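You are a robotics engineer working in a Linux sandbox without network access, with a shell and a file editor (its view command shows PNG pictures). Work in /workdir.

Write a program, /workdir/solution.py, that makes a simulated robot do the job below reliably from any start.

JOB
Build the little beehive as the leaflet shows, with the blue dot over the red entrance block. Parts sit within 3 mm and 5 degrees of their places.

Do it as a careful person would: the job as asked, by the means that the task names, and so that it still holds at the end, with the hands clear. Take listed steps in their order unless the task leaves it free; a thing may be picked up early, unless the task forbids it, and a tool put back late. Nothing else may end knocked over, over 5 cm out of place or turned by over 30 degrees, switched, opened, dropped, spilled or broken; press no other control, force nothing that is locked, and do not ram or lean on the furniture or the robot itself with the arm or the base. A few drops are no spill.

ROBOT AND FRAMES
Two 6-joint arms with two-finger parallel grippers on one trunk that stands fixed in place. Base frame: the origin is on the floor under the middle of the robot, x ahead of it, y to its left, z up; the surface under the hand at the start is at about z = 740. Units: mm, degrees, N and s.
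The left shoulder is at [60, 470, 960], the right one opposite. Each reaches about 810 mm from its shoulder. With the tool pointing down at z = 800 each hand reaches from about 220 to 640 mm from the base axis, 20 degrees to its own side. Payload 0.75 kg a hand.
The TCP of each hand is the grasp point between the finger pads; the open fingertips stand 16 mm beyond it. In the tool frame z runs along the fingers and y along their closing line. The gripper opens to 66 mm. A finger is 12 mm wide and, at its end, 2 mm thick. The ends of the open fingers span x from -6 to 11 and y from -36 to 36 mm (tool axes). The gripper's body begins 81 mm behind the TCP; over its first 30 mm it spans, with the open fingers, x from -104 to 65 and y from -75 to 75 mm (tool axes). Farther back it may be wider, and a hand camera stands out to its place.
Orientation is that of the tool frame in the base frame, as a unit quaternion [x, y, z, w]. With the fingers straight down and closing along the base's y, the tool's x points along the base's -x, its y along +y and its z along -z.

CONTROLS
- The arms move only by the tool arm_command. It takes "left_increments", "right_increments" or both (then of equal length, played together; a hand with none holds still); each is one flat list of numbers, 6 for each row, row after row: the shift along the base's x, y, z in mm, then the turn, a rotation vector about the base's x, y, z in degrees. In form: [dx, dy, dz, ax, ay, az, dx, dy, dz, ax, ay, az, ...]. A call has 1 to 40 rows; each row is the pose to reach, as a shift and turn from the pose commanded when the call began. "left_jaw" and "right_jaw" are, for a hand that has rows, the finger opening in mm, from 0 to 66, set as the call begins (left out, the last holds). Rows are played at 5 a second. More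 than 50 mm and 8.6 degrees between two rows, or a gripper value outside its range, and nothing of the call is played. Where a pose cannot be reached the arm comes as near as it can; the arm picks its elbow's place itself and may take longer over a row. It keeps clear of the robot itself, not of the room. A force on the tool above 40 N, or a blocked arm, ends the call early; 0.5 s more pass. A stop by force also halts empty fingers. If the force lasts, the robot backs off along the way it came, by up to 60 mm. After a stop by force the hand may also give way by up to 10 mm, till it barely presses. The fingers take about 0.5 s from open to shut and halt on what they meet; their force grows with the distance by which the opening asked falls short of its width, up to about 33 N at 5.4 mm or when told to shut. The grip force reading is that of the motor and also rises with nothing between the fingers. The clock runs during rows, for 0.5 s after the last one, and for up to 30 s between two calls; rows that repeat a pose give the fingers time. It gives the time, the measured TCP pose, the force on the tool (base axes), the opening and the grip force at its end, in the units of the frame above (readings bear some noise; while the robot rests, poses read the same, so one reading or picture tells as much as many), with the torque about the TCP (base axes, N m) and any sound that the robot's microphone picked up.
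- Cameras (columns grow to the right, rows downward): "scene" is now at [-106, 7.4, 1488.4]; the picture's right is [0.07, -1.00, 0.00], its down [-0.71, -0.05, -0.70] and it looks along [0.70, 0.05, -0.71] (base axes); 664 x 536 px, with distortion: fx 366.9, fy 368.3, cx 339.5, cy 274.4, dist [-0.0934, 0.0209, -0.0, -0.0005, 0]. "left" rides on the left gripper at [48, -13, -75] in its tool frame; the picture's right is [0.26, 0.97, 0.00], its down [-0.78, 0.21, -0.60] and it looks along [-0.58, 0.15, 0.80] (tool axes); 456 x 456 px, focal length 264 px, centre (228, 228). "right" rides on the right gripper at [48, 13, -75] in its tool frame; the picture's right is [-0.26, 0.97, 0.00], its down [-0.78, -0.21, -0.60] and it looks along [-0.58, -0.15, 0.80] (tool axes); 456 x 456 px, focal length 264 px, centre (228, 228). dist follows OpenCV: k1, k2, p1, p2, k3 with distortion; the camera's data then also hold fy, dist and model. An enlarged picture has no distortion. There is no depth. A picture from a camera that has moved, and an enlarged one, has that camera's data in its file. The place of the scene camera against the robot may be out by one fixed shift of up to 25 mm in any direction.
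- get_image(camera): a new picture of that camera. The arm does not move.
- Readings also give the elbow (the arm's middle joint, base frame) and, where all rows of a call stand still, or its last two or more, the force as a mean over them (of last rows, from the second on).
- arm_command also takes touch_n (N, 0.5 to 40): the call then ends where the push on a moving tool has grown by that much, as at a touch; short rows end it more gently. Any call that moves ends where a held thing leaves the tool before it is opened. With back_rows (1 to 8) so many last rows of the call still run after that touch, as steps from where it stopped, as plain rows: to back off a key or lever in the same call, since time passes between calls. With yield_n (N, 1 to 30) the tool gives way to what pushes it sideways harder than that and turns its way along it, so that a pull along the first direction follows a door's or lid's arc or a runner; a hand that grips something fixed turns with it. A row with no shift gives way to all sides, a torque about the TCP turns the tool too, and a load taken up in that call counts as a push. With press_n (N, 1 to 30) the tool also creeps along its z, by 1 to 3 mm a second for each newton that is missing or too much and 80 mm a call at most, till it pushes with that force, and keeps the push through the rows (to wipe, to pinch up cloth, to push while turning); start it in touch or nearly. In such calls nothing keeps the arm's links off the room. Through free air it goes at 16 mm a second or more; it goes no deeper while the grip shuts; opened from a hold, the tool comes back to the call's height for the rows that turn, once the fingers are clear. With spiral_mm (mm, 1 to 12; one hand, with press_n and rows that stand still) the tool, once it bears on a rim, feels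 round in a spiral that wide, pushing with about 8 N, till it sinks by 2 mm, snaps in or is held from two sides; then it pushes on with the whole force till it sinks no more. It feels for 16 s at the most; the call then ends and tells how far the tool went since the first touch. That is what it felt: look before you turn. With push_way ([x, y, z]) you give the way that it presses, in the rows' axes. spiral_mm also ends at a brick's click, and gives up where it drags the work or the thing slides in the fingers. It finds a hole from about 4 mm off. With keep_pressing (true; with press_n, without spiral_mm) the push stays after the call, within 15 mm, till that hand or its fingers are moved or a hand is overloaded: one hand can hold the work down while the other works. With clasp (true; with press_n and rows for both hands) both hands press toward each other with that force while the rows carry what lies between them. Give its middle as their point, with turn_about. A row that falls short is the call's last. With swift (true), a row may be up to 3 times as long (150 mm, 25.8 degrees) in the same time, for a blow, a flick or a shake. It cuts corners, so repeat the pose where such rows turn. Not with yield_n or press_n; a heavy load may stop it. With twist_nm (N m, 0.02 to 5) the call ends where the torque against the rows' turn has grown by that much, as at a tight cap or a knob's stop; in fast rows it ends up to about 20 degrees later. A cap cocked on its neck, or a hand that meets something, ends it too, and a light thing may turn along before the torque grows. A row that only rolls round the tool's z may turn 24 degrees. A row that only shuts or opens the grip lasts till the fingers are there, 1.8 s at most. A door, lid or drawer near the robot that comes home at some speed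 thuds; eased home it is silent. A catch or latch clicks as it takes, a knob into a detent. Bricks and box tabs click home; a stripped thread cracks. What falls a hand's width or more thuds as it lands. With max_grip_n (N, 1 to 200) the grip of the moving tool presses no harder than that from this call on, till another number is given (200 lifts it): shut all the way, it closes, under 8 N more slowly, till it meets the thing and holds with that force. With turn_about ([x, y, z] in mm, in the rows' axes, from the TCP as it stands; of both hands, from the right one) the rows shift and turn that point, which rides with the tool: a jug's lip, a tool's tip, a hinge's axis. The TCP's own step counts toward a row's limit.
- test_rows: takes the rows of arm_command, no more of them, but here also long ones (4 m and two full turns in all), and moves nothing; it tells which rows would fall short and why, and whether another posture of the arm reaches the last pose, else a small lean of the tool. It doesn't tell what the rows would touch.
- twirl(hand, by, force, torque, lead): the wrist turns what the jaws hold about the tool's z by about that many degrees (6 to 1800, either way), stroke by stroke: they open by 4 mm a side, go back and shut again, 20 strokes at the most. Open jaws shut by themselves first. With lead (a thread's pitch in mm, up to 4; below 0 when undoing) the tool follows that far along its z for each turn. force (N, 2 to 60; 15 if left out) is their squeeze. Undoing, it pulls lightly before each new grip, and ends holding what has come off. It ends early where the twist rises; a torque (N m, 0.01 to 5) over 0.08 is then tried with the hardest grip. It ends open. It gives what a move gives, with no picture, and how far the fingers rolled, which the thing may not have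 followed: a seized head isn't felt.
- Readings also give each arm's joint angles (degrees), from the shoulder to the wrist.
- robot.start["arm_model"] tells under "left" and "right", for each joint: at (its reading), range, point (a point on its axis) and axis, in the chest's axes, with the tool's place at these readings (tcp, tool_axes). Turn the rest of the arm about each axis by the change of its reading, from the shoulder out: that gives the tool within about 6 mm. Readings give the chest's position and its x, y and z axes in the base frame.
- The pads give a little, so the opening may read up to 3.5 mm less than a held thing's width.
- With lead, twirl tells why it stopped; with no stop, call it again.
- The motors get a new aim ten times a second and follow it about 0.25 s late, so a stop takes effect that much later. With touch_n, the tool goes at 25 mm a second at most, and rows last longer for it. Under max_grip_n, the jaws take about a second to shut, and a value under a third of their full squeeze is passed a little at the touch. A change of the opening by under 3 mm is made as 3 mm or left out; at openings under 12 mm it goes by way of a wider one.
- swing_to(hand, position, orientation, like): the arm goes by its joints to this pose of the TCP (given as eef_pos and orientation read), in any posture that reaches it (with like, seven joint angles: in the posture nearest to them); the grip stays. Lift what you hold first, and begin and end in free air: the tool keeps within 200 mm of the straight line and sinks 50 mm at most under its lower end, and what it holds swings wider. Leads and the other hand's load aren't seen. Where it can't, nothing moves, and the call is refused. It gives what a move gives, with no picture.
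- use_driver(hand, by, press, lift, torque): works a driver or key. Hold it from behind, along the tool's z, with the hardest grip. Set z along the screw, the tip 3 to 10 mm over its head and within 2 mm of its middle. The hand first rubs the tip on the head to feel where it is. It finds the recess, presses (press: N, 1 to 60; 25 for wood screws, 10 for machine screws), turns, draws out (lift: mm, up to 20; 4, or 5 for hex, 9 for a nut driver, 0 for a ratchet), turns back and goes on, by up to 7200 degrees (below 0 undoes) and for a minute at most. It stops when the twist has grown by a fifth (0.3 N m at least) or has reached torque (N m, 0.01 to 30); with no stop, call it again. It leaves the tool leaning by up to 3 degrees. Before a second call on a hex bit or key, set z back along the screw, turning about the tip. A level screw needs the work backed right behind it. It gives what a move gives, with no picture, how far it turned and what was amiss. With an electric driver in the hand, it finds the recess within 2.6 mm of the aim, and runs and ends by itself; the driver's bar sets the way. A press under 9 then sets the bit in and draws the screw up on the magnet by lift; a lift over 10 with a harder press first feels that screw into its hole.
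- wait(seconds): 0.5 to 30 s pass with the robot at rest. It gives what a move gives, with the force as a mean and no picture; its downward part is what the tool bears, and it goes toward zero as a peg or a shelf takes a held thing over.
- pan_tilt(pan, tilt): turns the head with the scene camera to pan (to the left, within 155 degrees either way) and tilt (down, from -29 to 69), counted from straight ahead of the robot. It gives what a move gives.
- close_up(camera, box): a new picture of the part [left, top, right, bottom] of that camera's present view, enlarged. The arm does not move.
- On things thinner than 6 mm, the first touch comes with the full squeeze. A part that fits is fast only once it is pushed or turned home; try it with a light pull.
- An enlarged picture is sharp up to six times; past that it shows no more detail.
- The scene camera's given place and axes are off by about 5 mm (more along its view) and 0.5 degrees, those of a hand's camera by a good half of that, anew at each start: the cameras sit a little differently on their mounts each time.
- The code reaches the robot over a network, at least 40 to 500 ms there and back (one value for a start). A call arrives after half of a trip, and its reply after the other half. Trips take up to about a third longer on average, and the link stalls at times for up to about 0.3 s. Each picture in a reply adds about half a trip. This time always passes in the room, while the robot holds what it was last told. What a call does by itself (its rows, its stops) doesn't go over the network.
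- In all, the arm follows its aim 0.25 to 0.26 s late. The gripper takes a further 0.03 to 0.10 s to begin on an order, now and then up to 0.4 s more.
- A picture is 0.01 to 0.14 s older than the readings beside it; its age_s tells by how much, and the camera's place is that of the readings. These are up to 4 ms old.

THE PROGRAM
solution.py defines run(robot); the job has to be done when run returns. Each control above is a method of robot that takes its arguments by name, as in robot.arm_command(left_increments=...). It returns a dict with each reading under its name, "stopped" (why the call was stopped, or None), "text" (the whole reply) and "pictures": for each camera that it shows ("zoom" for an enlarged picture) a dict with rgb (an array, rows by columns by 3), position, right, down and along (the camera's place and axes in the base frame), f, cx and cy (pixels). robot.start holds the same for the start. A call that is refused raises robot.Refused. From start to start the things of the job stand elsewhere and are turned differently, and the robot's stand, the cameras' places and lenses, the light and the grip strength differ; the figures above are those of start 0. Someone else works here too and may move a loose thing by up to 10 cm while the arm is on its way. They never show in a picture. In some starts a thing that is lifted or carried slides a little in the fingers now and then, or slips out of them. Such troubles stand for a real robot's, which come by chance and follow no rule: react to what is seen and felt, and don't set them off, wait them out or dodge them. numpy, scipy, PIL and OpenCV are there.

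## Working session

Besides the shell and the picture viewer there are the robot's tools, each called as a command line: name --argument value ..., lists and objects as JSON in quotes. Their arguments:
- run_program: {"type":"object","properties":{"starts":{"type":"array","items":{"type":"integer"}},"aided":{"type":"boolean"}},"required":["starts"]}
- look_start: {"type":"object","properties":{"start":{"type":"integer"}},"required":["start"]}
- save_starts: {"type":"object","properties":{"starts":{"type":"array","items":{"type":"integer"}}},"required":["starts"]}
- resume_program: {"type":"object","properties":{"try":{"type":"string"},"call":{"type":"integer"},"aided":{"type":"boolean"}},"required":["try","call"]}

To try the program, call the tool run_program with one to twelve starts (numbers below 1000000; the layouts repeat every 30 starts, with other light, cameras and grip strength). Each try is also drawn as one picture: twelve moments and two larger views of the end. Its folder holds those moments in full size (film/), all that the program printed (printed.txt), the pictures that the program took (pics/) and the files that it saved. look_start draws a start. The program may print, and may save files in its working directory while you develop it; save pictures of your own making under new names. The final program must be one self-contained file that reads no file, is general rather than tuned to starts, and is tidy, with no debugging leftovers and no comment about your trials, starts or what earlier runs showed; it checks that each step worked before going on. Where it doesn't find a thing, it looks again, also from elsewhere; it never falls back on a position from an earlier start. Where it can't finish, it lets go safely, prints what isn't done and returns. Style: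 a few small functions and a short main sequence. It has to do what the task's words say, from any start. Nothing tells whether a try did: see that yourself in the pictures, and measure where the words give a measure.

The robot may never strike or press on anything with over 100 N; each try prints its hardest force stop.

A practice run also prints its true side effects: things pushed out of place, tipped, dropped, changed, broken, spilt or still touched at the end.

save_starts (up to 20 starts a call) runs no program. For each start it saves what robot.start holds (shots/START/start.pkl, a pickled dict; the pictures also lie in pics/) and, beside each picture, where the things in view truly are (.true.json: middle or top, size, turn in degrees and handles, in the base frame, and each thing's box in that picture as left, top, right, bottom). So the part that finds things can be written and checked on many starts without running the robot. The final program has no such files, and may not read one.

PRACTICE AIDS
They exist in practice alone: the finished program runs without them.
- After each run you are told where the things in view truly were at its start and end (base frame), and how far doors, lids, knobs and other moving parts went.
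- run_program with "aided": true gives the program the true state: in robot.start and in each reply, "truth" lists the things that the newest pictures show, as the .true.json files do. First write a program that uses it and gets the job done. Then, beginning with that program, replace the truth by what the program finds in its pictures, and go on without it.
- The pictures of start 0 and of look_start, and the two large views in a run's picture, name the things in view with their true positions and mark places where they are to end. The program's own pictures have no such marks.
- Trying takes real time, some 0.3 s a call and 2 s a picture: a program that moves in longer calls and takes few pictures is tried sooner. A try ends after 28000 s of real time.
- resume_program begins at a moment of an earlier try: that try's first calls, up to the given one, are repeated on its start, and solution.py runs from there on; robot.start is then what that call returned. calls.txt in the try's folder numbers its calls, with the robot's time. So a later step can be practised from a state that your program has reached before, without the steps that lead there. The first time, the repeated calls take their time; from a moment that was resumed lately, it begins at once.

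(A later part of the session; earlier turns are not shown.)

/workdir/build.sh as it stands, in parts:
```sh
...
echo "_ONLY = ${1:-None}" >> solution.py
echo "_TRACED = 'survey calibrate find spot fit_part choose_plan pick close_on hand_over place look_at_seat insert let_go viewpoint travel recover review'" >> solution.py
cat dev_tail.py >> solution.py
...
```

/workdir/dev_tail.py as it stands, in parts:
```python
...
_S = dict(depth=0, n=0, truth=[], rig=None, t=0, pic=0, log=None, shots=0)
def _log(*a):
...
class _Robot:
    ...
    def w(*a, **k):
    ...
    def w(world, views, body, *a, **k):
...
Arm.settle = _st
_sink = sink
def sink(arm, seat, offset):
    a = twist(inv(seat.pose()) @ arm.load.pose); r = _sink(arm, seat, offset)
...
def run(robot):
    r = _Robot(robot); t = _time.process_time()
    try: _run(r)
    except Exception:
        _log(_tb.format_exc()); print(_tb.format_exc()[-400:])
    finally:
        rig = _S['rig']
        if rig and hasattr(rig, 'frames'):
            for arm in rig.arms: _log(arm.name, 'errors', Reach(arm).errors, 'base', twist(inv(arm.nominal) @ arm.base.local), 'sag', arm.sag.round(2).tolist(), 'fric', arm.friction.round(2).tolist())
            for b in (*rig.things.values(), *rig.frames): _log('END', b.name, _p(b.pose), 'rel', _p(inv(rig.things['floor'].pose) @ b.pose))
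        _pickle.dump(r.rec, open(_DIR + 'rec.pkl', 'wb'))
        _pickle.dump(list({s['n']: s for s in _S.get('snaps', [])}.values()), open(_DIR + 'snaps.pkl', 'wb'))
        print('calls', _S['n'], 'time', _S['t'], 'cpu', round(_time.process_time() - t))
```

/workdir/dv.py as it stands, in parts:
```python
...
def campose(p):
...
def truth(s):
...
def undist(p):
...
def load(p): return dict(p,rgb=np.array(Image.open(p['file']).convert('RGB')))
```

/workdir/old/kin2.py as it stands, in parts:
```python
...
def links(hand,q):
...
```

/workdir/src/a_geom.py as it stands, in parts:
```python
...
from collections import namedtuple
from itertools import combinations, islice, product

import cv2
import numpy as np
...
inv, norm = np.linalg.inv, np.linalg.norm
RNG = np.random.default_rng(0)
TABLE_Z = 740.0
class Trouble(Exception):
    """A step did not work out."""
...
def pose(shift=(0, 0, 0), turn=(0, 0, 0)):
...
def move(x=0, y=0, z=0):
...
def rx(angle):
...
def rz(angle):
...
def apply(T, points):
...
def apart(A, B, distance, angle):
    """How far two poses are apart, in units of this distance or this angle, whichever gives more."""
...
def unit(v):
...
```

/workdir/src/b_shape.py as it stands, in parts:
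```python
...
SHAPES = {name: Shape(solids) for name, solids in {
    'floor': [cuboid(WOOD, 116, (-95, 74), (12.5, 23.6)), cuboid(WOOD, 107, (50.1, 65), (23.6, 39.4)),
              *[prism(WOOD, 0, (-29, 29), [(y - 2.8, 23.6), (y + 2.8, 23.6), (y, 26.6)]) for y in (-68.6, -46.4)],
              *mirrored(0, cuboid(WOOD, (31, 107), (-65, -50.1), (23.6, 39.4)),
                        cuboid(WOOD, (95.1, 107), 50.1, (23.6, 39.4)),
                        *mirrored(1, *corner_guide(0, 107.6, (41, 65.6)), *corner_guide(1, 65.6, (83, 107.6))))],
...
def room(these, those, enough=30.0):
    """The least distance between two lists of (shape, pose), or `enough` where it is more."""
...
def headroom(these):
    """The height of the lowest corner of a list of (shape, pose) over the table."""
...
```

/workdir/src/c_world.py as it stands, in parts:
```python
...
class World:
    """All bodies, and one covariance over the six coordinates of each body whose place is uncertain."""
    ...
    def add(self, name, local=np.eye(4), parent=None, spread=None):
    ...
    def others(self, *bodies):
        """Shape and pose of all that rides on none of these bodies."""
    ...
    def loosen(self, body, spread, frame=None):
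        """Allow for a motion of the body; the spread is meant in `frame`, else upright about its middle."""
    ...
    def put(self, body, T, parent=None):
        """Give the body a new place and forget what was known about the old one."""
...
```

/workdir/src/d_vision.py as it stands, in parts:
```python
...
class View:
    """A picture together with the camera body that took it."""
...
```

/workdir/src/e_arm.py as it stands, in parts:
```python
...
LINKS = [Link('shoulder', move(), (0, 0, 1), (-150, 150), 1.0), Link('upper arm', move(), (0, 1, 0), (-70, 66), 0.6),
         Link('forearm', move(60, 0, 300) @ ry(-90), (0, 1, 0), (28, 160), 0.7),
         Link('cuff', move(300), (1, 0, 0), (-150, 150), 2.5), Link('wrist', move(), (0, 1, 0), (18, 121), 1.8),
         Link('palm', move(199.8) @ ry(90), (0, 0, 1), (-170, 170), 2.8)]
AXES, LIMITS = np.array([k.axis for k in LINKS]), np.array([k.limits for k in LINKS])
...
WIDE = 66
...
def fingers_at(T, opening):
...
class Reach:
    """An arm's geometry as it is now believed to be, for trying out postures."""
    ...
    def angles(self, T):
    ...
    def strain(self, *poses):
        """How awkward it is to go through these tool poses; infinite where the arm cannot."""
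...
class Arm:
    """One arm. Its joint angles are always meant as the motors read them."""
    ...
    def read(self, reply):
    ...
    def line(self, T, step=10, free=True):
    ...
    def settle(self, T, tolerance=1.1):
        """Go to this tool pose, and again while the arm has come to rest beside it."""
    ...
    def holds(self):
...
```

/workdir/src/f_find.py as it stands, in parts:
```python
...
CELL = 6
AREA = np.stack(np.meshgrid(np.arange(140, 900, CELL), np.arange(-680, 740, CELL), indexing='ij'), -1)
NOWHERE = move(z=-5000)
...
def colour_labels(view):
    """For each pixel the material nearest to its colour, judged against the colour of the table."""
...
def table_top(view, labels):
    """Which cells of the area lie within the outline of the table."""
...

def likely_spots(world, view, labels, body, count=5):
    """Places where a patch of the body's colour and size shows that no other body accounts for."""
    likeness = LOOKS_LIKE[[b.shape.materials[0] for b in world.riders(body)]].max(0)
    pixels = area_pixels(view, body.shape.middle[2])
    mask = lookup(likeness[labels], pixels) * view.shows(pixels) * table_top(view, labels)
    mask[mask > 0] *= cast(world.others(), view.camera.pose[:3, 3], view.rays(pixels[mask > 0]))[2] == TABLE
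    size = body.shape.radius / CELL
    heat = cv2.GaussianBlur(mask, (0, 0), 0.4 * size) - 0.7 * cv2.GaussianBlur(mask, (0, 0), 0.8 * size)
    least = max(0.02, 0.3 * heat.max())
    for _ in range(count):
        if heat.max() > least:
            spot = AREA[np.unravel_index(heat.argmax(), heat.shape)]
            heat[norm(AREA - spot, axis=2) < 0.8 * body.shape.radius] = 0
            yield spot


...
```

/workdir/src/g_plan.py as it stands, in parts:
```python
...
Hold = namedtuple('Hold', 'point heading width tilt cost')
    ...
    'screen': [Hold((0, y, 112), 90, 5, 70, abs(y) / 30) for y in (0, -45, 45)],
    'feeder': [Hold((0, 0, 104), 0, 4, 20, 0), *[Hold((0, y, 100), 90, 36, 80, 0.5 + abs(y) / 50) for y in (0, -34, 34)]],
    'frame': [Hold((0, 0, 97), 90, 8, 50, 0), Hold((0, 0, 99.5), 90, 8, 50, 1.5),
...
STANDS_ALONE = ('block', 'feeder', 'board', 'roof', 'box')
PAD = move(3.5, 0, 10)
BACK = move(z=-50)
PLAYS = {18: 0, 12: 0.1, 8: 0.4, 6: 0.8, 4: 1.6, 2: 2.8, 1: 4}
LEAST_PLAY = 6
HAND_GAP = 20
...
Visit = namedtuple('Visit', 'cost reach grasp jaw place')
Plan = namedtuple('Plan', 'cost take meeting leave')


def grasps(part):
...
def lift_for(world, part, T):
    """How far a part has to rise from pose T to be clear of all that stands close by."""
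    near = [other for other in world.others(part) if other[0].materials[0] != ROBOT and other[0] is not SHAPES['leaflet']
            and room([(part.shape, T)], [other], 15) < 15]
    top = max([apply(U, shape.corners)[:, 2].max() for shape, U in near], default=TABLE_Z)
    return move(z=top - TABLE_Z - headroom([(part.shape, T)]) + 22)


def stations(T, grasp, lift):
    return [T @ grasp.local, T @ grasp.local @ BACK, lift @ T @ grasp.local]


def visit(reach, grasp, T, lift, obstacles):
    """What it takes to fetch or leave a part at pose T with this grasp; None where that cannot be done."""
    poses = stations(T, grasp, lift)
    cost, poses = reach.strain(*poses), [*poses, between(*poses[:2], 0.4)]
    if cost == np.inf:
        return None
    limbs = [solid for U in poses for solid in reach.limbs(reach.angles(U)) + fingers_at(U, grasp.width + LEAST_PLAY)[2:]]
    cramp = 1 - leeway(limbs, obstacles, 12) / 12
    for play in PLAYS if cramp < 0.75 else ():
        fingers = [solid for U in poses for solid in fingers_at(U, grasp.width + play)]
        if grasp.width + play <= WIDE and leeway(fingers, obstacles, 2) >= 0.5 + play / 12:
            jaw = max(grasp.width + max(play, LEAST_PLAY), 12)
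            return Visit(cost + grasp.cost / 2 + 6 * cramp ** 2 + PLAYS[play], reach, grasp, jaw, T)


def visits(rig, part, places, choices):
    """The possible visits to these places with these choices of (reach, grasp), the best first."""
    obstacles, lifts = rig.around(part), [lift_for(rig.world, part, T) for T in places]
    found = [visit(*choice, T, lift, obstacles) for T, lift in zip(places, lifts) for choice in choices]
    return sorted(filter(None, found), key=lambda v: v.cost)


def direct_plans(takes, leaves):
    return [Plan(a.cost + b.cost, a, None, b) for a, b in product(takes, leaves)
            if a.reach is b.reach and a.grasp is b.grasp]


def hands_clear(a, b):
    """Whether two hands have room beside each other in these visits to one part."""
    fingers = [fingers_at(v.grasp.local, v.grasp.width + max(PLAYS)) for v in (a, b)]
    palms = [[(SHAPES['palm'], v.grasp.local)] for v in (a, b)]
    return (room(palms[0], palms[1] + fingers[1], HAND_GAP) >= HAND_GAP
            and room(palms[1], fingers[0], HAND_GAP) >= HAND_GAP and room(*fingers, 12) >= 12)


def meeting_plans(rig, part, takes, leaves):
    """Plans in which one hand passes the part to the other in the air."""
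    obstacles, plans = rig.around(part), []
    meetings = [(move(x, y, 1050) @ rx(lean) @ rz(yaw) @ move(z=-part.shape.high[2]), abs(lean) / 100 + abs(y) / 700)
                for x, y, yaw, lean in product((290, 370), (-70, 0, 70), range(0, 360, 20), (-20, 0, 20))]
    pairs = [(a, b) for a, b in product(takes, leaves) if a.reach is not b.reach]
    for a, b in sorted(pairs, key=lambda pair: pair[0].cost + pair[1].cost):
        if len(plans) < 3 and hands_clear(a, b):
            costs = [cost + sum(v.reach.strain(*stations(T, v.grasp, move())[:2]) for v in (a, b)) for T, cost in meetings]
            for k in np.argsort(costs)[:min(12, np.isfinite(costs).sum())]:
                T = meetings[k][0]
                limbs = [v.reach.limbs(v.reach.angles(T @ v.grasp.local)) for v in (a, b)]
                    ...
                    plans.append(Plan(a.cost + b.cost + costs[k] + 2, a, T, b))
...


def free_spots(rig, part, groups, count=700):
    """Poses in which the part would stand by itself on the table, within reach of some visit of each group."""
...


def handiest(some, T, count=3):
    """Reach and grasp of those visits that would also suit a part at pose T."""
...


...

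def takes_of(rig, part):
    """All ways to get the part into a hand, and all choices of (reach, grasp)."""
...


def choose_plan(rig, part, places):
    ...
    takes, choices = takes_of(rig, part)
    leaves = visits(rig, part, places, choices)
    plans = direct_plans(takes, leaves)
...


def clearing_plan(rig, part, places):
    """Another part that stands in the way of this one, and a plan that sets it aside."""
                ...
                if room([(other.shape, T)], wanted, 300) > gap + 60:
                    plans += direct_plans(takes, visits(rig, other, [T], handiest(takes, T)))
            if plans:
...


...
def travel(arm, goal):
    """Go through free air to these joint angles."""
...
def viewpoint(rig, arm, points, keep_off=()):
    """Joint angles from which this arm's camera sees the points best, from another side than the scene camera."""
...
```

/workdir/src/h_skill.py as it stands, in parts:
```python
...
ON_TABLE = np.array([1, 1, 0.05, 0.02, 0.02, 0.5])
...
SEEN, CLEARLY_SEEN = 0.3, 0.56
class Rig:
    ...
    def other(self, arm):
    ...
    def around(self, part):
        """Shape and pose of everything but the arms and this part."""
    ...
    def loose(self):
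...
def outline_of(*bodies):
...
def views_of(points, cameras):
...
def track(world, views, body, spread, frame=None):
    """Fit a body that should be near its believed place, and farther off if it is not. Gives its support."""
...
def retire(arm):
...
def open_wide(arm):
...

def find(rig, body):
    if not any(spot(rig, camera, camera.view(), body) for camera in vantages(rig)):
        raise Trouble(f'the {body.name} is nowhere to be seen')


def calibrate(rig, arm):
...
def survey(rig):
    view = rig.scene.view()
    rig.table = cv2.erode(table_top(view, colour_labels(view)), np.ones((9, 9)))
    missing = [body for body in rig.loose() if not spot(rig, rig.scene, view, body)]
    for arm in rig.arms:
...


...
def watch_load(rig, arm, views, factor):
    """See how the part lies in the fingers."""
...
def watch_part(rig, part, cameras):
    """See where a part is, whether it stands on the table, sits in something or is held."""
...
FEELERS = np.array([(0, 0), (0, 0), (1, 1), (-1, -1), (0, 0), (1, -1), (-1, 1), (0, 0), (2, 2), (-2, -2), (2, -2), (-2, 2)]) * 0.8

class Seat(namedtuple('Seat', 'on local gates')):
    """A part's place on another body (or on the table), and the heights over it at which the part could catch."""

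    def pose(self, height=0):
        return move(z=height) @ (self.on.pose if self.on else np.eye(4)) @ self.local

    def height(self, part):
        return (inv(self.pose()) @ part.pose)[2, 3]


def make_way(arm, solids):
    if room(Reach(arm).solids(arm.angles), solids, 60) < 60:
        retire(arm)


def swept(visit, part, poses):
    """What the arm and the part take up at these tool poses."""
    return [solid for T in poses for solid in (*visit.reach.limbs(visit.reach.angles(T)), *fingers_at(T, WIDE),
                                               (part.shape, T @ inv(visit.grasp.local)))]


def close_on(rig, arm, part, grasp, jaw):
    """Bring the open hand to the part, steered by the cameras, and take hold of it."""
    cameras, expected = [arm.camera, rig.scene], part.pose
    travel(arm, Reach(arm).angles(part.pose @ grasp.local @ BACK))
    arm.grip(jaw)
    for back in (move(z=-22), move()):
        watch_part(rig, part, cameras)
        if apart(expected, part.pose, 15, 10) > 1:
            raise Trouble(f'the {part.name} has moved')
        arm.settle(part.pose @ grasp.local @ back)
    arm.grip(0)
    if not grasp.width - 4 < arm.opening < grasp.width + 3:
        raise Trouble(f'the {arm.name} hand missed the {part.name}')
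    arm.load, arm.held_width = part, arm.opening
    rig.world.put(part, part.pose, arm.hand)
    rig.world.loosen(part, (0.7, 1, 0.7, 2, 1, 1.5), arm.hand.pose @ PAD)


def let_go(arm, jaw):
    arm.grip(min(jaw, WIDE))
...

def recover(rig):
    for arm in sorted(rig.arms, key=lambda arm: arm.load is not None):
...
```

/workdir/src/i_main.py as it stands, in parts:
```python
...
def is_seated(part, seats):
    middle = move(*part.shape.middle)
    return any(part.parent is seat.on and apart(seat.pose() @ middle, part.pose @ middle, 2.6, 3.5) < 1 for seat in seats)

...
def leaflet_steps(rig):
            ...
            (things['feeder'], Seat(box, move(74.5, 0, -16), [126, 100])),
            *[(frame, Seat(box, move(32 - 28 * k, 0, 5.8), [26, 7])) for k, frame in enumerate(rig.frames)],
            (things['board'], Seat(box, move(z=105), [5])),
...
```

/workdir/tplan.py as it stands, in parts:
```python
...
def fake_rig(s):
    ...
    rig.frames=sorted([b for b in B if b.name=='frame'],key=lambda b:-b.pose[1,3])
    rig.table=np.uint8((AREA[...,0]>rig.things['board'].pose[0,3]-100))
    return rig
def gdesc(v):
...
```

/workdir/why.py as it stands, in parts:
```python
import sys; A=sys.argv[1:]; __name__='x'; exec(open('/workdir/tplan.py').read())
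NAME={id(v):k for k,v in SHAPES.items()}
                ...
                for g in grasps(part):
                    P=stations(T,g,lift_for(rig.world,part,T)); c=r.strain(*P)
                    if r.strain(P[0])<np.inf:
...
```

```bash
cd /workdir && python why.py 17 8 take | grep ' 20 ' | cut -c1-170; python why.py 17 8 leave | grep ' 8 ' | cut -c1-170; cat > ttab.py <<'EOF'
exec(open('dv.py').read())
out={}
for s in range(30):
    st=pickle.load(open(f'shots/{s}/start.pkl','rb')); w=World(); p=undist(st['pictures']['scene']); v=View(p,w.add('eye',campose(p)))
    m=table_top(v,colour_labels(v)); out[s]=m; T=dict(truth(s)); P=AREA[m>0]; y=T['floor'][1,3]; Q=P[abs(P[:,1]-y)<4]; R=P[abs(P[:,0]-450)<4]
    print(s,'x',Q[:,0].min(),Q[:,0].max(),'y',R[:,1].min(),R[:,1].max(),'floor',T['floor'][:2,3].round(),'board',T['board'][:2,3].round())
pickle.dump(out,open('tables.pkl','wb'))
EOF
python ttab.py
```

```text
take r 8 [ 0.  0. 97.] tilt 20 strain inf [2.5, inf, inf] [ 19.  59.  35.   1. 106.   2.] | 30.0 cuff/block | 30.0 finger+/block
take r 8 [  0.   0. 100.] tilt 20 strain inf [2.6, inf, inf] [ 19.  59.  35.   1. 107.   2.] | 30.0 cuff/block | 30.0 finger+/block
take r 20 [  0. -47.  83.] tilt -20 strain 0.6 [0.6, 0.3, 0.3] [ 20.  21. 108.  -2.  32.   4.] | 30.0 cuff/block | 30.0 finger+/block
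take r 20 [  0. -47.  83.] tilt -10 strain 0.1 [0.1, 0.1, 0.1] [20. 25. 98. -1. 47.  3.] | 30.0 cuff/block | 30.0 finger+/block
take r 20 [  0. -47.  83.] tilt 0 strain 0.1 [0.1, 0.1, 0.1] [19. 31. 88.  0. 62.  2.] | 30.0 cuff/block | 30.0 finger+/block
take r 20 [  0. -47.  83.] tilt 10 strain 0.2 [0.1, 0.2, 0.1] [19. 37. 76.  0. 76.  2.] | 30.0 cuff/block | 30.0 finger+/block
take r 20 [  0. -47.  83.] tilt 20 strain 0.8 [0.3, 0.8, 0.4] [19. 45. 63.  1. 91.  2.] | 30.0 cuff/block | 30.0 finger+/block
take r 20 [  0. -47.  83.] tilt 30 strain inf [1.4, inf, 1.9] [ 19.  55.  48.   1. 107.   2.] | 30.0 cuff/block | 30.0 finger+/block
take r 20 [ 0. 47. 83.] tilt -30 strain 1.0 [1.0, 0.7, 0.5] [20. 31. 92. -3. 26.  5.] | 30.0 cuff/block | 30.0 finger+/block
take r 20 [ 0. 47. 83.] tilt -20 strain 0.2 [0.2, 0.1, 0.1] [19. 35. 82. -1. 43.  3.] | 30.0 cuff/block | 30.0 finger+/block
take r 20 [ 0. 47. 83.] tilt -10 strain 0.2 [0.2, 0.2, 0.2] [19. 42. 68. -0. 60.  2.] | 30.0 cuff/block | 30.0 finger+/block
take r 20 [ 0. 47. 83.] tilt 0 strain 0.8 [0.6, 0.8, 0.7] [19. 50. 52.  0. 78.  2.] | 30.0 cuff/block | 30.0 finger+/block
leave l 8 [ 0.  0. 97.] tilt -20 strain inf [2.0, inf, inf] [-37.  53.  40.  -7. 106. 159.] | 28.5 knuckle+/box | 0.4 finger-/box
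leave l 8 [ 0.  0. 97.] tilt -10 strain 4.0 [0.7, 1.2, 3.9] [-38.  42.  58.  -4.  89. 159.] | 30.0 cuff/block | 0.4 finger-/box
leave l 8 [ 0.  0. 97.] tilt 0 strain 0.8 [0.3, 0.4, 0.8] [-40.  34.  71.  -0.  74. 157.] | 30.0 cuff/block | 0.8 finger-/box
leave l 8 [ 0.  0. 97.] tilt 10 strain 0.3 [0.2, 0.2, 0.3] [-42.  28.  83.   5.  60. 153.] | 30.0 cuff/block | 0.8 finger-/box
leave l 8 [ 0.  0. 97.] tilt 20 strain 0.2 [0.2, 0.1, 0.1] [-44.  23.  93.  12.  46. 146.] | 26.0 knuckle+/box | 0.7 finger-/box
leave l 8 [ 0.  0. 97.] tilt 30 strain 0.5 [0.5, 0.3, 0.1] [-46.  20. 102.  25.  34. 133.] | 18.1 knuckle-/box | -0.1 finger-/box
leave l 8 [ 0.  0. 97.] tilt 40 strain 1.3 [1.2, 0.8, 0.2] [-48.  18. 110.  51.  25. 107.] | 10.0 knuckle-/box | -1.0 finger-/box
leave l 8 [ 0.  0. 97.] tilt 50 strain 1.4 [1.4, 1.1, 0.5] [-50.  19. 116.  89.  24.  68.] | 2.5 knuckle+/box | -2.3 finger-/box
leave l 8 [ 0.  0. 97.] tilt -50 strain 1.4 [1.4, 1.1, 0.5] [ -49.   18.  115.   87.   24. -109.] | 7.1 knuckle+/box | -3.0 finger+/box
leave l 8 [ 0.  0. 97.] tilt -40 strain 1.2 [1.2, 0.8, 0.2] [-47.  18. 108.  49.  25. -70.] | 15.1 knuckle+/box | -2.0 finger+/box
leave l 8 [ 0.  0. 97.] tilt -30 strain 0.4 [0.4, 0.3, 0.1] [-45.  20. 100.  25.  35. -45.] | 22.0 knuckle+/box | -0.6 finger+/box
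leave l 8 [ 0.  0. 97.] tilt -20 strain 0.2 [0.1, 0.1, 0.1] [-43.  24.  91.  12.  47. -33.] | 28.5 knuckle+/box | 0.4 finger+/box
leave l 8 [ 0.  0. 97.] tilt -10 strain 0.2 [0.1, 0.1, 0.2] [-41.  29.  81.   5.  61. -26.] | 30.0 cuff/block | 0.4 finger+/box
leave l 8 [ 0.  0. 97.] tilt 0 strain 0.8 [0.2, 0.2, 0.8] [-40.  36.  69.   0.  75. -23.] | 30.0 cuff/block | 0.8 finger+/box
leave l 8 [ 0.  0. 97.] tilt 10 strain inf [0.5, 1.2, inf] [-38.  44.  55.  -4.  90. -21.] | 30.0 cuff/block | 0.8 finger+/box
leave l 8 [ 0.  0. 97.] tilt 20 strain inf [2.3, inf, inf] [-37.  55.  36.  -7. 108. -21.] | 26.0 knuckle+/box | 0.7 finger+/box
leave l 8 [  0.   0. 100.] tilt -20 strain inf [2.0, inf, inf] [-37.  52.  40.  -7. 107. 159.] | 30.0 cuff/block | 0.7 finger-/box
leave l 8 [  0.   0. 100.] tilt -10 strain inf [0.7, 1.2, inf] [-38.  42.  58.  -4.  90. 159.] | 30.0 cuff/block | 1.6 finger-/box
leave l 8 [  0.   0. 100.] tilt 0 strain 0.9 [0.3, 0.4, 0.9] [-40.  34.  71.  -0.  75. 157.] | 30.0 cuff/block | 1.9 finger-/box
leave l 8 [  0.   0. 100.] tilt 10 strain 0.3 [0.2, 0.2, 0.3] [-42.  28.  83.   5.  60. 153.] | 30.0 cuff/block | 1.9 finger-/box
leave l 8 [  0.   0. 100.] tilt 20 strain 0.2 [0.2, 0.1, 0.1] [-44.  23.  93.  12.  47. 146.] | 28.4 knuckle+/box | 1.4 finger-/box
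leave l 8 [  0.   0. 100.] tilt 30 strain 0.5 [0.5, 0.3, 0.1] [-46.  20. 102.  25.  34. 133.] | 20.2 knuckle-/box | 1.4 finger-/box
leave l 8 [  0.   0. 100.] tilt 40 strain 1.2 [1.2, 0.8, 0.2] [-48.  18. 110.  51.  25. 108.] | 11.9 knuckle-/box | -0.2 finger-/box
leave l 8 [  0.   0. 100.] tilt 50 strain 1.4 [1.4, 1.1, 0.5] [-50.  18. 116.  88.  24.  69.] | 4.7 knuckle+/box | -1.3 finger-/box
leave l 8 [  0.   0. 100.] tilt -50 strain 1.4 [1.4, 1.1, 0.5] [ -49.   18.  115.   86.   24. -108.] | 9.1 knuckle+/box | -1.7 finger+/box
leave l 8 [  0.   0. 100.] tilt -40 strain 1.2 [1.1, 0.7, 0.2] [-47.  18. 108.  49.  26. -70.] | 16.8 knuckle+/box | -0.8 finger+/box
leave l 8 [  0.   0. 100.] tilt -30 strain 0.4 [0.4, 0.2, 0.1] [-45.  20. 100.  24.  35. -45.] | 23.2 knuckle+/box | 0.4 finger+/box
leave l 8 [  0.   0. 100.] tilt -20 strain 0.2 [0.1, 0.1, 0.1] [-43.  24.  91.  12.  48. -33.] | 30.0 cuff/block | 0.7 finger+/box
leave l 8 [  0.   0. 100.] tilt -10 strain 0.2 [0.1, 0.1, 0.2] [-41.  29.  81.   5.  61. -26.] | 30.0 cuff/block | 1.6 finger+/box
leave l 8 [  0.   0. 100.] tilt 0 strain 0.8 [0.2, 0.3, 0.8] [-40.  36.  69.   0.  76. -23.] | 30.0 cuff/block | 1.9 finger+/box
leave l 8 [  0.   0. 100.] tilt 10 strain inf [0.5, 1.2, inf] [-38.  44.  55.  -4.  91. -21.] | 30.0 cuff/block | 1.9 finger+/box
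leave l 8 [  0.   0. 100.] tilt 20 strain inf [2.4, inf, inf] [-37.  55.  35.  -7. 109. -21.] | 28.4 knuckle+/box | 1.4 finger+/box
0 x 266 872 y -524 634 floor [491.  81.] board [ 406. -189.]
1 x 212 872 y -578 634 floor [427.  14.] board [ 295. -244.]
2 x 254 668 y -464 460 floor [474. 177.] board [356. -70.]
3 x 302 890 y -428 634 floor [541. 178.] board [379. -88.]
4 x 230 890 y -380 736 floor [442. 233.] board [307. -31.]
5 x 236 866 y -470 682 floor [399. 119.] board [ 367. -156.]
6 x 230 896 y -482 730 floor [396. 125.] board [ 355. -154.]
7 x 218 656 y -578 364 floor [450.  40.] board [ 320. -195.]
8 x 224 884 y -506 712 floor [457. 112.] board [ 366. -195.]
9 x 248 770 y -464 646 floor [452. 131.] board [ 257. -120.]
10 x 218 836 y -566 622 floor [402.  46.] board [ 354. -256.]
11 x 230 866 y -428 736 floor [483. 164.] board [334. -97.]
12 x 236 896 y -530 412 floor [396.  87.] board [ 312. -172.]
13 x 206 800 y -398 604 floor [472. 232.] board [272. -19.]
14 x 242 896 y -506 724 floor [381. 112.] board [ 300. -150.]
15 x 248 788 y -446 388 floor [377. 169.] board [377. -93.]
16 x 248 818 y -566 274 floor [413.   6.] board [ 298. -233.]
17 x 236 896 y -554 628 floor [429.  67.] board [ 342. -194.]
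18 x 236 896 y -518 706 floor [389.  94.] board [ 289. -177.]
19 x 248 818 y -494 724 floor [418. 106.] board [ 270. -153.]
20 x 224 818 y -392 538 floor [433. 206.] board [302. -38.]
21 x 248 896 y -482 580 floor [421. 129.] board [ 304. -104.]
22 x 266 836 y -530 484 floor [501.  64.] board [ 388. -188.]
23 x 248 896 y -476 406 floor [461. 108.] board [ 333. -139.]
24 x 248 818 y -512 724 floor [496.  98.] board [ 344. -190.]
25 x 296 710 y -524 490 floor [516.  73.] board [ 379. -156.]
26 x 242 878 y -602 622 floor [428.   2.] board [ 284. -268.]
27 x 230 806 y -458 514 floor [471. 136.] board [288. -83.]
28 x 254 776 y -530 670 floor [464.  80.] board [ 293. -174.]
29 x 218 884 y -458 736 floor [413. 160.] board [ 349. -117.]
```

```bash
cd /workdir && python - <<'EOF'
import pickle
st=pickle.load(open('shots/0/start.pkl','rb'))
for h in ('left','right'):
    m=st['arm_model'][h]; print([j['range'] for j in m['joints']] if 'joints' in m else m)
EOF
python - <<'EOF'
p='/workdir/src/g_plan.py'; s=open(p).read()
a=s.index("def direct_plans"); b=s.index("def hands_clear")
s=s[:a]+'''def joined(takes, endings):
    """Plans that begin with one of these visits and go on like one of these plans, the best first."""
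    plans = [plan._replace(cost=take.cost + plan.cost, take=take) for take, plan in product(takes, endings)
             if take.reach is plan.take.reach and take.grasp is plan.take.grasp]
    return sorted(plans, key=cost_of)


def direct(leaves):
    """Endings in which the hand that has the part also leaves it."""
    return [Plan(leave.cost, leave, None, leave) for leave in leaves]


'''+s[b:]
a=s.index("def meeting_plans"); b=s.index("def free_spots")
s=s[:a]+'''def passed(rig, part, givers, leaves):
    """Endings in which the hand that has the part passes it to the other one in the air."""
    obstacles, strains = rig.around(part), {}
    poses = [T @ move(z=-part.shape.high[2]) for T in MEETINGS]
    for giver in givers if part.name in CAN_BE_PASSED else ():
        for taker in islice((v for v in leaves if v.reach is not giver.reach and hands_clear(giver, v)), 1):
            for v in (giver, taker):
                if id(v) not in strains:
                    strains[id(v)] = np.array([v.reach.strain(*stations(T, v.grasp, move())[:2]) for T in poses])
            costs = MEETING_COSTS + strains[id(giver)] + strains[id(taker)]
            for k in costs.argsort()[:min(12, np.isfinite(costs).sum())]:
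                limbs = [v.reach.limbs(v.reach.angles(poses[k] @ v.grasp.local)) for v in (giver, taker)]
                if room(*limbs) >= HAND_GAP and room([(part.shape, poses[k]), *limbs[0], *limbs[1]], obstacles) >= 25:
                    yield Plan(taker.cost + costs[k], giver, poses[k], taker)
                    break


'''+s[b:]
a=s.index("def handiest"); b=s.index("def takes_of")
s=s[:a]+'''def visits_like(rig, part, T, some):
    """Visits to a part at pose T, with the three grasps among these visits that suit it best."""
    costs = np.array([v.cost + v.reach.strain(T @ v.grasp.local) for v in some])
    return visits(rig, part, [T], [(some[k].reach, some[k].grasp) for k in costs.argsort()[:3] if costs[k] < np.inf])


def stopovers(rig, part, takes, endings):
    """Plans that first set the part down on the table, from where it can be taken as one of the endings needs it."""
    onward = [plan.take._replace(cost=plan.cost) for plan in endings]
    for T in free_spots(rig, part, (takes, onward)) if endings and part.name in STANDS_ALONE else ():
        for rest in joined(visits_like(rig, part, T, onward), endings)[:1]:
            for plan in joined(takes, direct(visits_like(rig, part, T, takes)))[:1]:
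                yield plan._replace(cost=plan.cost + rest.cost + 3)


'''+s[b:]
a=s.index("    leaves = visits(rig, part, places, choices)"); b=s.index("def clearing_plan")
s=s[:a]+'''    leaves, grips = visits(rig, part, places, choices), [Visit(0, *choice, None, None) for choice in choices]
    plans = joined(takes, direct(leaves))
    for worth, more in ((4, lambda: joined(takes, islice(passed(rig, part, takes, leaves), 6))),
                        (7, lambda: stopovers(rig, part, takes, direct(leaves))),
                        (12, lambda: stopovers(rig, part, takes, list(passed(rig, part, grips, leaves))))):
        if takes and all(plan.cost > worth for plan in plans):
            plans += islice(more(), 25)
    return min(plans, key=cost_of, default=None)


'''+s[b:]
s=s.replace("plans += direct_plans(takes, visits(rig, other, [T], handiest(takes, T)))","plans += joined(takes, direct(visits_like(rig, other, T, takes)))")
s=s.replace("key=lambda v: v.cost)","key=cost_of)")
s=s.replace("""PAD = move(3.5""","""CAN_BE_PASSED = ('screen', 'feeder', 'frame')
MEETINGS, MEETING_COSTS = zip(*[(move(x, y, 1050) @ rx(lean) @ rz(yaw), 2 + abs(lean) / 100 + abs(y) / 700) for x, y, yaw, lean
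                                in product((290, 370), (-70, 0, 70), range(0, 360, 20), (-20, 0, 20))])
PAD = move(3.5""").replace("""Plan = namedtuple('Plan', 'cost take meeting leave')
""","""Plan = namedtuple('Plan', 'cost take meeting leave')
cost_of = attrgetter('cost')
""")
s=s.replace("""    obstacles, lifts = rig.around(part), [lift_for(rig.world, part, T) for T in places]
""","""    obstacles, lifts = rig.around(part), [lift_for(rig.world, part, T) for T in places if choices]
""")
s=s.replace("*[Hold((0, y, 100), 90, 36, 80, 0.5 + abs(y) / 50) for y in (0, -34, 34)]],","Hold((0, 0, 102), 90, 36, 50, 0.5),\n               *[Hold((0, y, z), 90, 36, 80, 1) for y in (-34, 34) for z in (70, 100)]],")
open(p,'w').write(s)
p='/workdir/src/a_geom.py'; s=open(p).read()
s=s.replace("islice, product\n","islice, product\nfrom operator import attrgetter\n"); open(p,'w').write(s)
p='/workdir/tplan.py'; s=open(p).read()
s=s.replace("    rig.table=np.uint8((AREA[...,0]>rig.things['board'].pose[0,3]-100))\n","""    rig.table=cv2.erode(pickle.load(open('tables.pkl','rb'))[s],np.ones((5,5)))*footprint(B)
    for a in rig.arms:
        a.base.local=a.base.local@move(*RNG.normal(0,(4,4,2)))
        for k,b in zip(LINKS,a.links): b.local=b.local@pose(turn=np.multiply(k.axis,RNG.normal(0,k.error)))
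""")
open(p,'w').write(s)
p='/workdir/src/f_find.py'; s=open(p).read()
s=s.replace('''def likely_spots''','''def footprint(bodies):
    """Which cells of the area lie between these bodies or close to them."""
    cells = (np.vstack([apply(body.pose, body.shape.corners) for body in bodies])[:, 1::-1] - AREA[0, 0, ::-1]) / CELL
    inside = cv2.fillConvexPoly(np.zeros(AREA.shape[:2], np.uint8), cv2.convexHull(cells.astype(np.int32)), 1)
    return cv2.dilate(inside, np.ones((13, 13)))


def likely_spots''')
open(p,'w').write(s)
p='/workdir/src/h_skill.py'; s=open(p).read()
s=s.replace("""    rig.table = cv2.erode(table_top(view, colour_labels(view)), np.ones((9, 9)))
""","").replace("""        find(rig, body)


def review""","""        find(rig, body)
    rig.table = cv2.erode(table_top(view, colour_labels(view)), np.ones((5, 5))) * footprint(rig.loose())


def review""")
open(p,'w').write(s)
EOF
(python tplan.py "[0,3,7,17,14,18]" "[0,3]" > o1.txt 2>&1 & python tplan.py "[22,23,25,28,21,24]" "[0,3]" > o2.txt 2>&1; wait); sort -n o1.txt o2.txt
```

```text
{'at': [55.8, 35.16, 0.0, 50.62, 0.09, 95.76, 55.47], 'range': [[-175.0, 175.0], [-104.0, 70.0], [0.0, 0.0], [2.0, 178.0], [-175.0, 175.0], [-105.0, 126.0], [-175.0, 175.0]], 'point': [[60.0, 470.0, -48.0], [60.0, 470.0, 0.0], [60.0, 470.0, 0.0], [184.5, 286.9, 211.0], [296.6, 121.9, 225.7], [352.7, 39.4, 233.1], [350.9, 41.6, 128.4]], 'axis': [[0.0, 0.0, -1.0], [0.8271, 0.5621, 0.0], [0.0, 0.0, 0.0], [0.8271, 0.5621, 0.0], [-0.5606, 0.8248, -0.0737], [0.8271, 0.562, -0.0015], [0.0163, -0.0212, 0.9996]], 'slides': [False, False, False, False, False, False, False], 'tcp': [349.5, 43.7, 33.4], 'tool_axes': [[-0.9999, 0.0049, 0.0156], [0.0052, 0.9998, 0.0212], [-0.0155, 0.0212, -0.9997]]}
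{'at': [19.01, 3.74, 0.0, 95.7, -0.11, 81.85, 18.79], 'range': [[-175.0, 175.0], [-104.0, 70.0], [0.0, 0.0], [2.0, 178.0], [-175.0, 175.0], [-105.0, 126.0], [-175.0, 175.0]], 'point': [[60.0, -470.0, -48.1], [60.0, -470.0, 0.0], [60.0, -470.0, 0.0], [134.7, -444.3, 295.5], [321.2, -380.0, 262.7], [414.5, -347.9, 246.3], [412.3, -348.8, 141.6]], 'axis': [[0.0, 0.0, 1.0], [-0.3258, 0.9454, 0.0], [0.0, 0.0, 0.0], [-0.3258, 0.9454, 0.0], [0.9327, 0.3214, -0.1639], [-0.3261, 0.9453, -0.0019], [-0.0205, -0.0091, -0.9997]], 'slides': [False, False, False, False, False, False, False], 'tcp': [410.4, -349.7, 46.6], 'tool_axes': [[-0.9998, -0.0032, 0.0198], [-0.0034, 1.0, -0.009], [-0.0197, -0.0091, -0.9998]]}
0 13 bl 5.7 l-20/15 | feeder ***
3 9 bl 0.2 l10/15 | feeder ***
7 12 bl 0.3 l10/15 | feeder ***
14 24 bl 8.9 l-10/60j6 STOP[518. 166.] | bl 0.6 l-10/15 | fe 7.2 r-80/36>l10/4
17 18 bl 0.2 l10/15 | feeder ***
18 29 bl 14.4 l30/60j6 STOP[506.  58.] | bl 0.9 l20/15 | fe 9.0 r30/36 STOP[506.  22.] | fe 4.0 l-20/4
21 15 bl 6.5 l20/15 | fe 5.2 r30/36 STOP[290. 136.] | fe 0.8 l10/4
22 12 bl 0.4 l10/15 | feeder ***
23 11 bl 0.4 l20/15 | feeder ***
24 10 bl 0.3 l10/15 | fe 6.6 r-80/36>l-10/4
25 14 bl 0.5 l10/15 | feeder ***
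28 17 bl 0.2 l10/15 | feeder ***
```

```bash
cd /workdir && cat > t1.py <<'EOF'
__name__='x'; exec(open('/workdir/tplan.py').read())
NAME={id(v):k for k,v in SHAPES.items()}
rig=fake_rig(22); steps=leaflet_steps(rig)
for part,seat in steps[:3]: rig.world.put(part,seat.pose(),seat.on)
part,seat=steps[3]; places=[seat.pose(),seat.pose()@rz(180)]
takes,choices=takes_of(rig,part); leaves=visits(rig,part,places,choices); print([ (gdesc(v),round(v.cost,1)) for v in leaves])
E=list(passed(rig,part,[Visit(0,*c,50,None) for c in choices],leaves))
for e in E: 
    G=move(z=740)@e.take.grasp.local
    print(gdesc(e.take),apply(e.take.grasp.local@PAD,(0,0,0)).round(),gdesc(e.leave),round(e.cost,1),headroom([(SHAPES['palm'],G)]).round())
sp=list(free_spots(rig,part,(takes,[e.take for e in E]))); print(len(sp), np.array([T[:2,3] for T in sp]).min(0), np.array([T[:2,3] for T in sp]).max(0))
for e in E: print(gdesc(e.take), sum(e.take.reach.strain(*stations(T,e.take.grasp,move(z=22)))<np.inf for T in sp), sum(bool(visits(rig,part,[T],[(e.take.reach,e.take.grasp)])) for T in sp))
EOF
python t1.py
```

```text
[]Traceback (most recent call last):
  File "/workdir/t1.py", line 11, in <module>
    sp=list(free_spots(rig,part,(takes,[e.take for e in E]))); print(len(sp), np.array([T[:2,3] for T in sp]).min(0), np.array([T[:2,3] for T in sp]).max(0))
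                                                                              ~~~~~~~~~~~~~~~~~~~~~~~~~~~~~~~~~~~^^^
    return umr_minimum(a, axis, None, out, keepdims, initial, where)
ValueError: zero-size array to reduction operation minimum which has no identity
```

```bash
cd /workdir && for s in 22 0 3 7 23; do echo == $s; python why.py $s 3 leave | grep ' 4 ' | cut -c1-170; done
```

```text
== 22
leave r 4 [  0.   0. 104.] tilt -20 strain inf [2.0, 1.5, inf] [ 45.  57.  35.  15.  75. -43.] | 21.3 knuckle+/box | 0.0 finger+/box
== 0
leave l 4 [  0.   0. 104.] tilt -20 strain inf [2.1, 1.7, inf] [-43.  57.  34. -19.  74.  54.] | 18.1 knuckle+/box | 2.4 finger+/screen
== 3
leave l 4 [  0.   0. 104.] tilt 10 strain inf [1.2, 1.8, inf] [ -35.   53.   41.  -13.   81. -110.] | 22.4 knuckle+/box | 2.9 finger+/screen
leave l 4 [  0.   0. 104.] tilt -20 strain inf [0.7, 0.8, inf] [-32.  50.  48. -23.  74.  76.] | 18.1 knuckle+/box | 2.4 finger+/screen
leave l 4 [  0.   0. 104.] tilt -10 strain inf [1.4, 2.3, inf] [-35.  54.  39. -13.  82.  70.] | 21.5 knuckle+/box | 5.6 finger+/screen
== 7
leave l 4 [  0.   0. 104.] tilt -20 strain inf [2.0, 1.7, inf] [-48.  57.  35. -19.  74.  55.] | 18.1 knuckle+/box | 2.4 finger+/screen
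leave r 4 [  0.   0. 104.] tilt -20 strain 0.9 [0.2, 0.2, 0.9] [ 47.  40.  67.  16.  59. -41.] | 21.3 knuckle+/box | 0.0 finger+/box
leave r 4 [  0.   0. 104.] tilt -10 strain inf [0.5, 0.6, inf] [ 49.  47.  53.   8.  74. -34.] | 27.7 knuckle+/box | 4.1 finger+/box
leave r 4 [  0.   0. 104.] tilt 0 strain inf [2.7, inf, inf] [ 51.  58.  31.   2.  93. -31.] | 30.0 cuff/block | 6.4 finger+/screen
leave r 4 [  0.   0. 104.] tilt 0 strain inf [1.7, inf, inf] [ 51.  55.  37.   2.  90. 149.] | 30.0 cuff/block | 4.9 finger+/box
leave r 4 [  0.   0. 104.] tilt 10 strain inf [0.4, 0.5, inf] [ 49.  45.  56.   8.  72. 145.] | 26.3 knuckle+/box | 0.8 finger+/box
== 23
leave l 4 [  0.   0. 104.] tilt 10 strain inf [0.8, 1.0, inf] [-40.  50.  46.   3.  74. 145.] | 22.4 knuckle+/box | 2.9 finger+/screen
leave l 4 [  0.   0. 104.] tilt -20 strain inf [0.3, 0.3, inf] [-42.  44.  59.  11.  60. -41.] | 18.1 knuckle+/box | 2.4 finger+/screen
leave l 4 [  0.   0. 104.] tilt -10 strain inf [1.1, 1.3, inf] [-40.  52.  42.   3.  76. -34.] | 21.5 knuckle+/box | 5.6 finger+/screen
```

```bash
cd /workdir && python - <<'EOF'
p='/workdir/src/g_plan.py'; s=open(p).read()
s=s.replace("""    return move(z=top - TABLE_Z - headroom([(part.shape, T)]) + 22)


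def stations(T, grasp, lift):
    return [T @ grasp.local, T @ grasp.local @ BACK, lift @ T @ grasp.local]
""",'''    return top - TABLE_Z - headroom([(part.shape, T)]) + 22


def hover(arm, part, T, grip, height):
    """The tool pose that holds a part this high over pose T. A loosely fitting part leans toward an arm that is short."""
    T = move(z=height) @ T
    way = arm.base.local[:3, 3] - apply(T @ grip, (0, 0, -200))
    lean = np.clip((norm(way) - 580) / 4.5, 0, 13 * (height / 150) ** 2 * (part.name in FITS_LOOSELY))
    return pose(T[:3, 3], lean * unit(np.cross((0, 0, 1), way))) @ move(*-T[:3, 3]) @ T @ grip


def stations(arm, part, T, grip, lift):
    """Tool poses with the part at T, drawn back from it, and with the part lifted."""
    return [T @ grip, T @ grip @ BACK, *[hover(arm, part, T, grip, share * lift) for share in (0.6, 1)]]
''')
s=s.replace("def visit(reach, grasp, T, lift, obstacles):","def visit(reach, grasp, part, T, lift, obstacles):").replace("poses = stations(T, grasp, lift)","poses = stations(reach.arm, part, T, grasp.local, lift)")
s=s.replace("visit(*choice, T, lift, obstacles)","visit(*choice, part, T, lift, obstacles)")
s=s.replace("v.reach.strain(*stations(T, v.grasp, move())[:2])","v.reach.strain(T @ v.grasp.local, T @ v.grasp.local @ BACK)")
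s=s.replace("CAN_BE_PASSED = ","FITS_LOOSELY = ('feeder', 'frame')\nCAN_BE_PASSED = ")
s=s.replace("""[Hold((0, 0, 104), 0, 4, 20, 0), Hold((0, 0, 102), 90, 36, 50, 0.5),
               *[Hold""","""[Hold((0, 0, 104), 0, 4, 20, 0), *[Hold((x, 0, 106), 0, 4, 30, 0.5) for x in (-6, 6)],
               *[Hold((x, 0, 108.5), 0, 4, 35, 1.5) for x in (-6, 6)], Hold((0, 0, 102), 90, 36, 50, 0.5),
               *[Hold""")
open(p,'w').write(s)

p='/workdir/src/h_skill.py'; s=open(p).read()
a=s.index("class Seat("); b=s.index("def recover")
s=s[:a]+'''class Seat(namedtuple('Seat', 'on local gates')):
    """A part's place on another body (or on the table), and the heights over it at which the part could catch."""

    def pose(self, height=0):
        return move(z=height) @ (self.on.pose if self.on else np.eye(4)) @ self.local

    def height(self, part):
        return (inv(self.pose()) @ part.pose)[2, 3]

    def miss(self, part):
        return apply(inv(self.pose()), part.middle) - part.shape.middle

    def aim(self, arm, height, offset=(0, 0)):
        return hover(arm, arm.load, self.pose() @ move(*offset), inv(arm.load.local), height)


def make_way(arm, solids):
    if room(Reach(arm).solids(arm.angles), solids, 60) < 60:
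        retire(arm)


def swept(visit, part, T, lift):
    """What the arm and the part take up on a visit to pose T."""
    reach, grip = visit.reach, visit.grasp.local
    return [solid for U in stations(reach.arm, part, T, grip, lift)
            for solid in (*reach.limbs(reach.angles(U)), *fingers_at(U, WIDE), (part.shape, U @ inv(grip)))]


def close_on(rig, arm, part, grasp, jaw):
    """Bring the open hand to the part, steered by the cameras, and take hold of it."""
    cameras, expected = [arm.camera, rig.scene], part.pose
    travel(arm, Reach(arm).angles(part.pose @ grasp.local @ BACK))
    arm.grip(jaw)
    for back, tolerance in ((22, 2.5), (0, 1.1)):
        watch_part(rig, part, cameras)
        if apart(expected, part.pose, 15, 10) > 1:
            raise Trouble(f'the {part.name} has moved')
        arm.settle(part.pose @ grasp.local @ move(z=-back), tolerance)
    arm.grip(0)
    if not grasp.width - 4 < arm.opening < grasp.width + 3:
        raise Trouble(f'the {arm.name} hand missed the {part.name}')
    arm.load, arm.held_width = part, arm.opening
    rig.world.put(part, part.pose, arm.hand)
    rig.world.loosen(part, (0.7, 1, 0.7, 2, 1, 1.5), arm.hand.pose @ PAD)


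def let_go(arm, jaw):
    arm.grip(min(jaw, WIDE))
    arm.load = None
    arm.line(arm.hand.pose @ BACK)


def lift_out(arm):
    """Raise the load till it is clear of all that stands close by."""
    part, T, lift = arm.load, arm.load.pose, lift_for(arm.world, arm.load, arm.load.pose)
    for height in np.arange(lift, 3, -45)[::-1]:
        arm.line(hover(arm, part, T, inv(part.local), height), 7, free=height == lift)


def pick(rig, part, visit):
    arm = visit.reach.arm
    make_way(rig.other(arm), swept(visit, part, part.pose, lift_for(rig.world, part, part.pose)))
    close_on(rig, arm, part, visit.grasp, visit.jaw)
    lift_out(arm)


def hand_over(rig, part, plan):
    giver, taker = plan.take.reach.arm, plan.leave.reach.arm
    make_way(taker, swept(plan.take, part, plan.meeting, 0))
    travel(giver, Reach(giver).angles(plan.meeting @ inv(part.local)))
    watch_part(rig, part, [giver.camera, rig.scene])
    close_on(rig, taker, part, plan.leave.grasp, min(plan.leave.grasp.width + max(PLAYS), WIDE))
    let_go(giver, giver.opening + 14)


def look_at_seat(rig, arm, seat, factor):
    """See with all three cameras how the held part stands to its seat."""
    lower = apply(seat.pose(max(0, seat.height(arm.load) - 50)), arm.load.shape.points)
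    views = views_of(np.vstack([outline_of(arm.load), lower]), [arm.camera, rig.other(arm).camera, rig.scene])
    if seat.on and track(rig.world, views, rig.things['floor'], 0.5 * ON_TABLE) < SEEN:
        raise Trouble('the hive is not where it was')
    watch_load(rig, arm, views, factor)


def sink(arm, seat, offset):
    """Lower the part in short steps, each of which shows whether it has caught. Tells whether it got home."""
    while True:
        now = seat.height(arm.load)
        gate = max(g for g in (*seat.gates, -np.inf) if g < now + 1.5)
        goal = max(gate - 5 if now < gate + 8 else max(gate + 4, now - 16), -1.5)
        arm.line(seat.aim(arm, goal, offset), 3.5, free=False)
        if goal < 0 or seat.height(arm.load) > goal + 3:
            return seat.height(arm.load) < 2


def centre(arm, seat):
    """Where the part has come down beside the middle of its seat, raise it a little and set it down again."""
    offset = np.zeros(2)
    for tolerance in (1.2, 1.3, 1.5, 1.7):
        if norm(seat.miss(arm.load)[:2]) > tolerance:
            arm.line(seat.aim(arm, 4, offset), 3.5, free=False)
            offset -= 0.5 * seat.miss(arm.load)[:2]
            arm.line(seat.aim(arm, -1.5, offset), 2.5, free=False)
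            offset -= 0.3 * seat.miss(arm.load)[:2]


def insert(rig, arm, seat):
    """Lower the part into its seat. Where it catches, raise it a little, look again and feel round."""
    part, height = arm.load, seat.gates[0] + 6
    look_at_seat(rig, arm, seat, 2)
    arm.settle(seat.aim(arm, max(height, seat.height(part))), 2)
    for count, offset in enumerate(FEELERS):
        arm.line(seat.aim(arm, height), 5, free=count == 0)
        if not offset.any():
            look_at_seat(rig, arm, seat, 1)
        if height > seat.gates[0] + 2:
            arm.settle(seat.aim(arm, height - 1.5, offset))
        if sink(arm, seat, offset):
            return centre(arm, seat)
        height = seat.height(part) + 6
    raise Trouble(f'the {part.name} does not go into its place')


def place(rig, part, visit, seat):
    arm, lift = visit.reach.arm, lift_for(rig.world, part, seat.pose())
    watcher, solids = rig.other(arm), swept(visit, part, seat.pose(), lift)
    points = apply(seat.pose(seat.gates[0] + 7), part.shape.points)
    travel(watcher, viewpoint(rig, watcher, points, [solid for solid in solids if solid[0] is not part.shape]))
    open_wide(watcher)
    travel(arm, Reach(arm).angles(seat.aim(arm, lift)))
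    insert(rig, arm, seat)
    rig.world.put(part, part.pose, seat.on)
    rig.world.loosen(part, (1.5, 1.5, 1.5, 1, 1, 1))
    let_go(arm, visit.jaw)
    watch_part(rig, part, [arm.camera, watcher.camera, rig.scene])


def withdraw(rig, arm):
    """Take the hand out of whatever it was doing, with its load if it still has one."""
    if arm.load and not arm.holds():
        rig.world.put(arm.load, NOWHERE)
        arm.load = None
    if arm.load:
        lift_out(arm)
    elif room(fingers_at(arm.hand.pose, arm.opening), rig.world.others(arm.links[0])) < 15:
        let_go(arm, max(arm.opening + LEAST_PLAY, 14))


'''+s[b:]
open(p,'w').write(s)

p='/workdir/src/e_arm.py'; s=open(p).read()
s=s.replace("(18, 121)","(15, 121)").replace("(-170, 170)","(-172, 172)")
open(p,'w').write(s)

p='/workdir/src/i_main.py'; s=open(p).read()
s=s.replace("""            *[(frame, Seat(box, move(32 - 28 * k, 0, 5.8), [26, 7])) for k, frame in enumerate(rig.frames)],""",
"""            *[(frame, Seat(box, move(x, 0, 5.8), [26, 7])) for frame, x in zip(rig.frames, (-80, 32, -52, 4, -24))],""").replace("2.6, 3.5)","2.3, 3.5)")
open(p,'w').write(s)
p='/workdir/why.py'; s=open(p).read()
s=s.replace("stations(T,g,lift","stations(arm,part,T,g.local,lift"); open(p,'w').write(s)
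p='/workdir/dev_tail.py'; s=open(p).read()
s=s.replace("_sink = sink\n","""_play = Arm.play
def _pl(s, path, free=True, **k):
    r = dict(n=_S['n'], arm=s.name, start=s.angles, cmd0=s.command, goal=path[-1], before=path[max(0, len(path) - 4)], rows=len(path), sag=s.sag, fric=s.friction, free=free, opts=k, load=s.load and s.load.name)
    _play(s, path, free, **k); _S.setdefault('plays', []).append(dict(r, cmd=s.command, end=s.angles))
Arm.play = _pl
_centre = centre
def centre(arm, seat):
    a, n = seat.miss(arm.load), _S['n']; _centre(arm, seat)
    if _S['n'] > n: _log('CENTRE', arm.load.name, (_S['n'] - n) // 2, a, seat.miss(arm.load))
_sink = sink
""").replace("        _pickle.dump(r.rec,","        _pickle.dump(_S.get('plays', []), open(_DIR + 'plays.pkl', 'wb'))\n        _pickle.dump(r.rec,")
open(p,'w').write(s)
EOF
sed -i 's/choose_plan pick/choose_plan clearing_plan pick/' build.sh; ./build.sh final; python undef.py
(python tplan.py "range(0,30,2)" > o1.txt 2>&1 & python tplan.py "range(1,30,2)" > o2.txt 2>&1; wait); sort -n o1.txt o2.txt | sed 's/ | /|/g'
```

```text
1483 solution.py
undefined {}
unused ['run']
Still running in the background as job /tmp/bash_jobs.1000/46b94bc94399 (pid 3078).
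```

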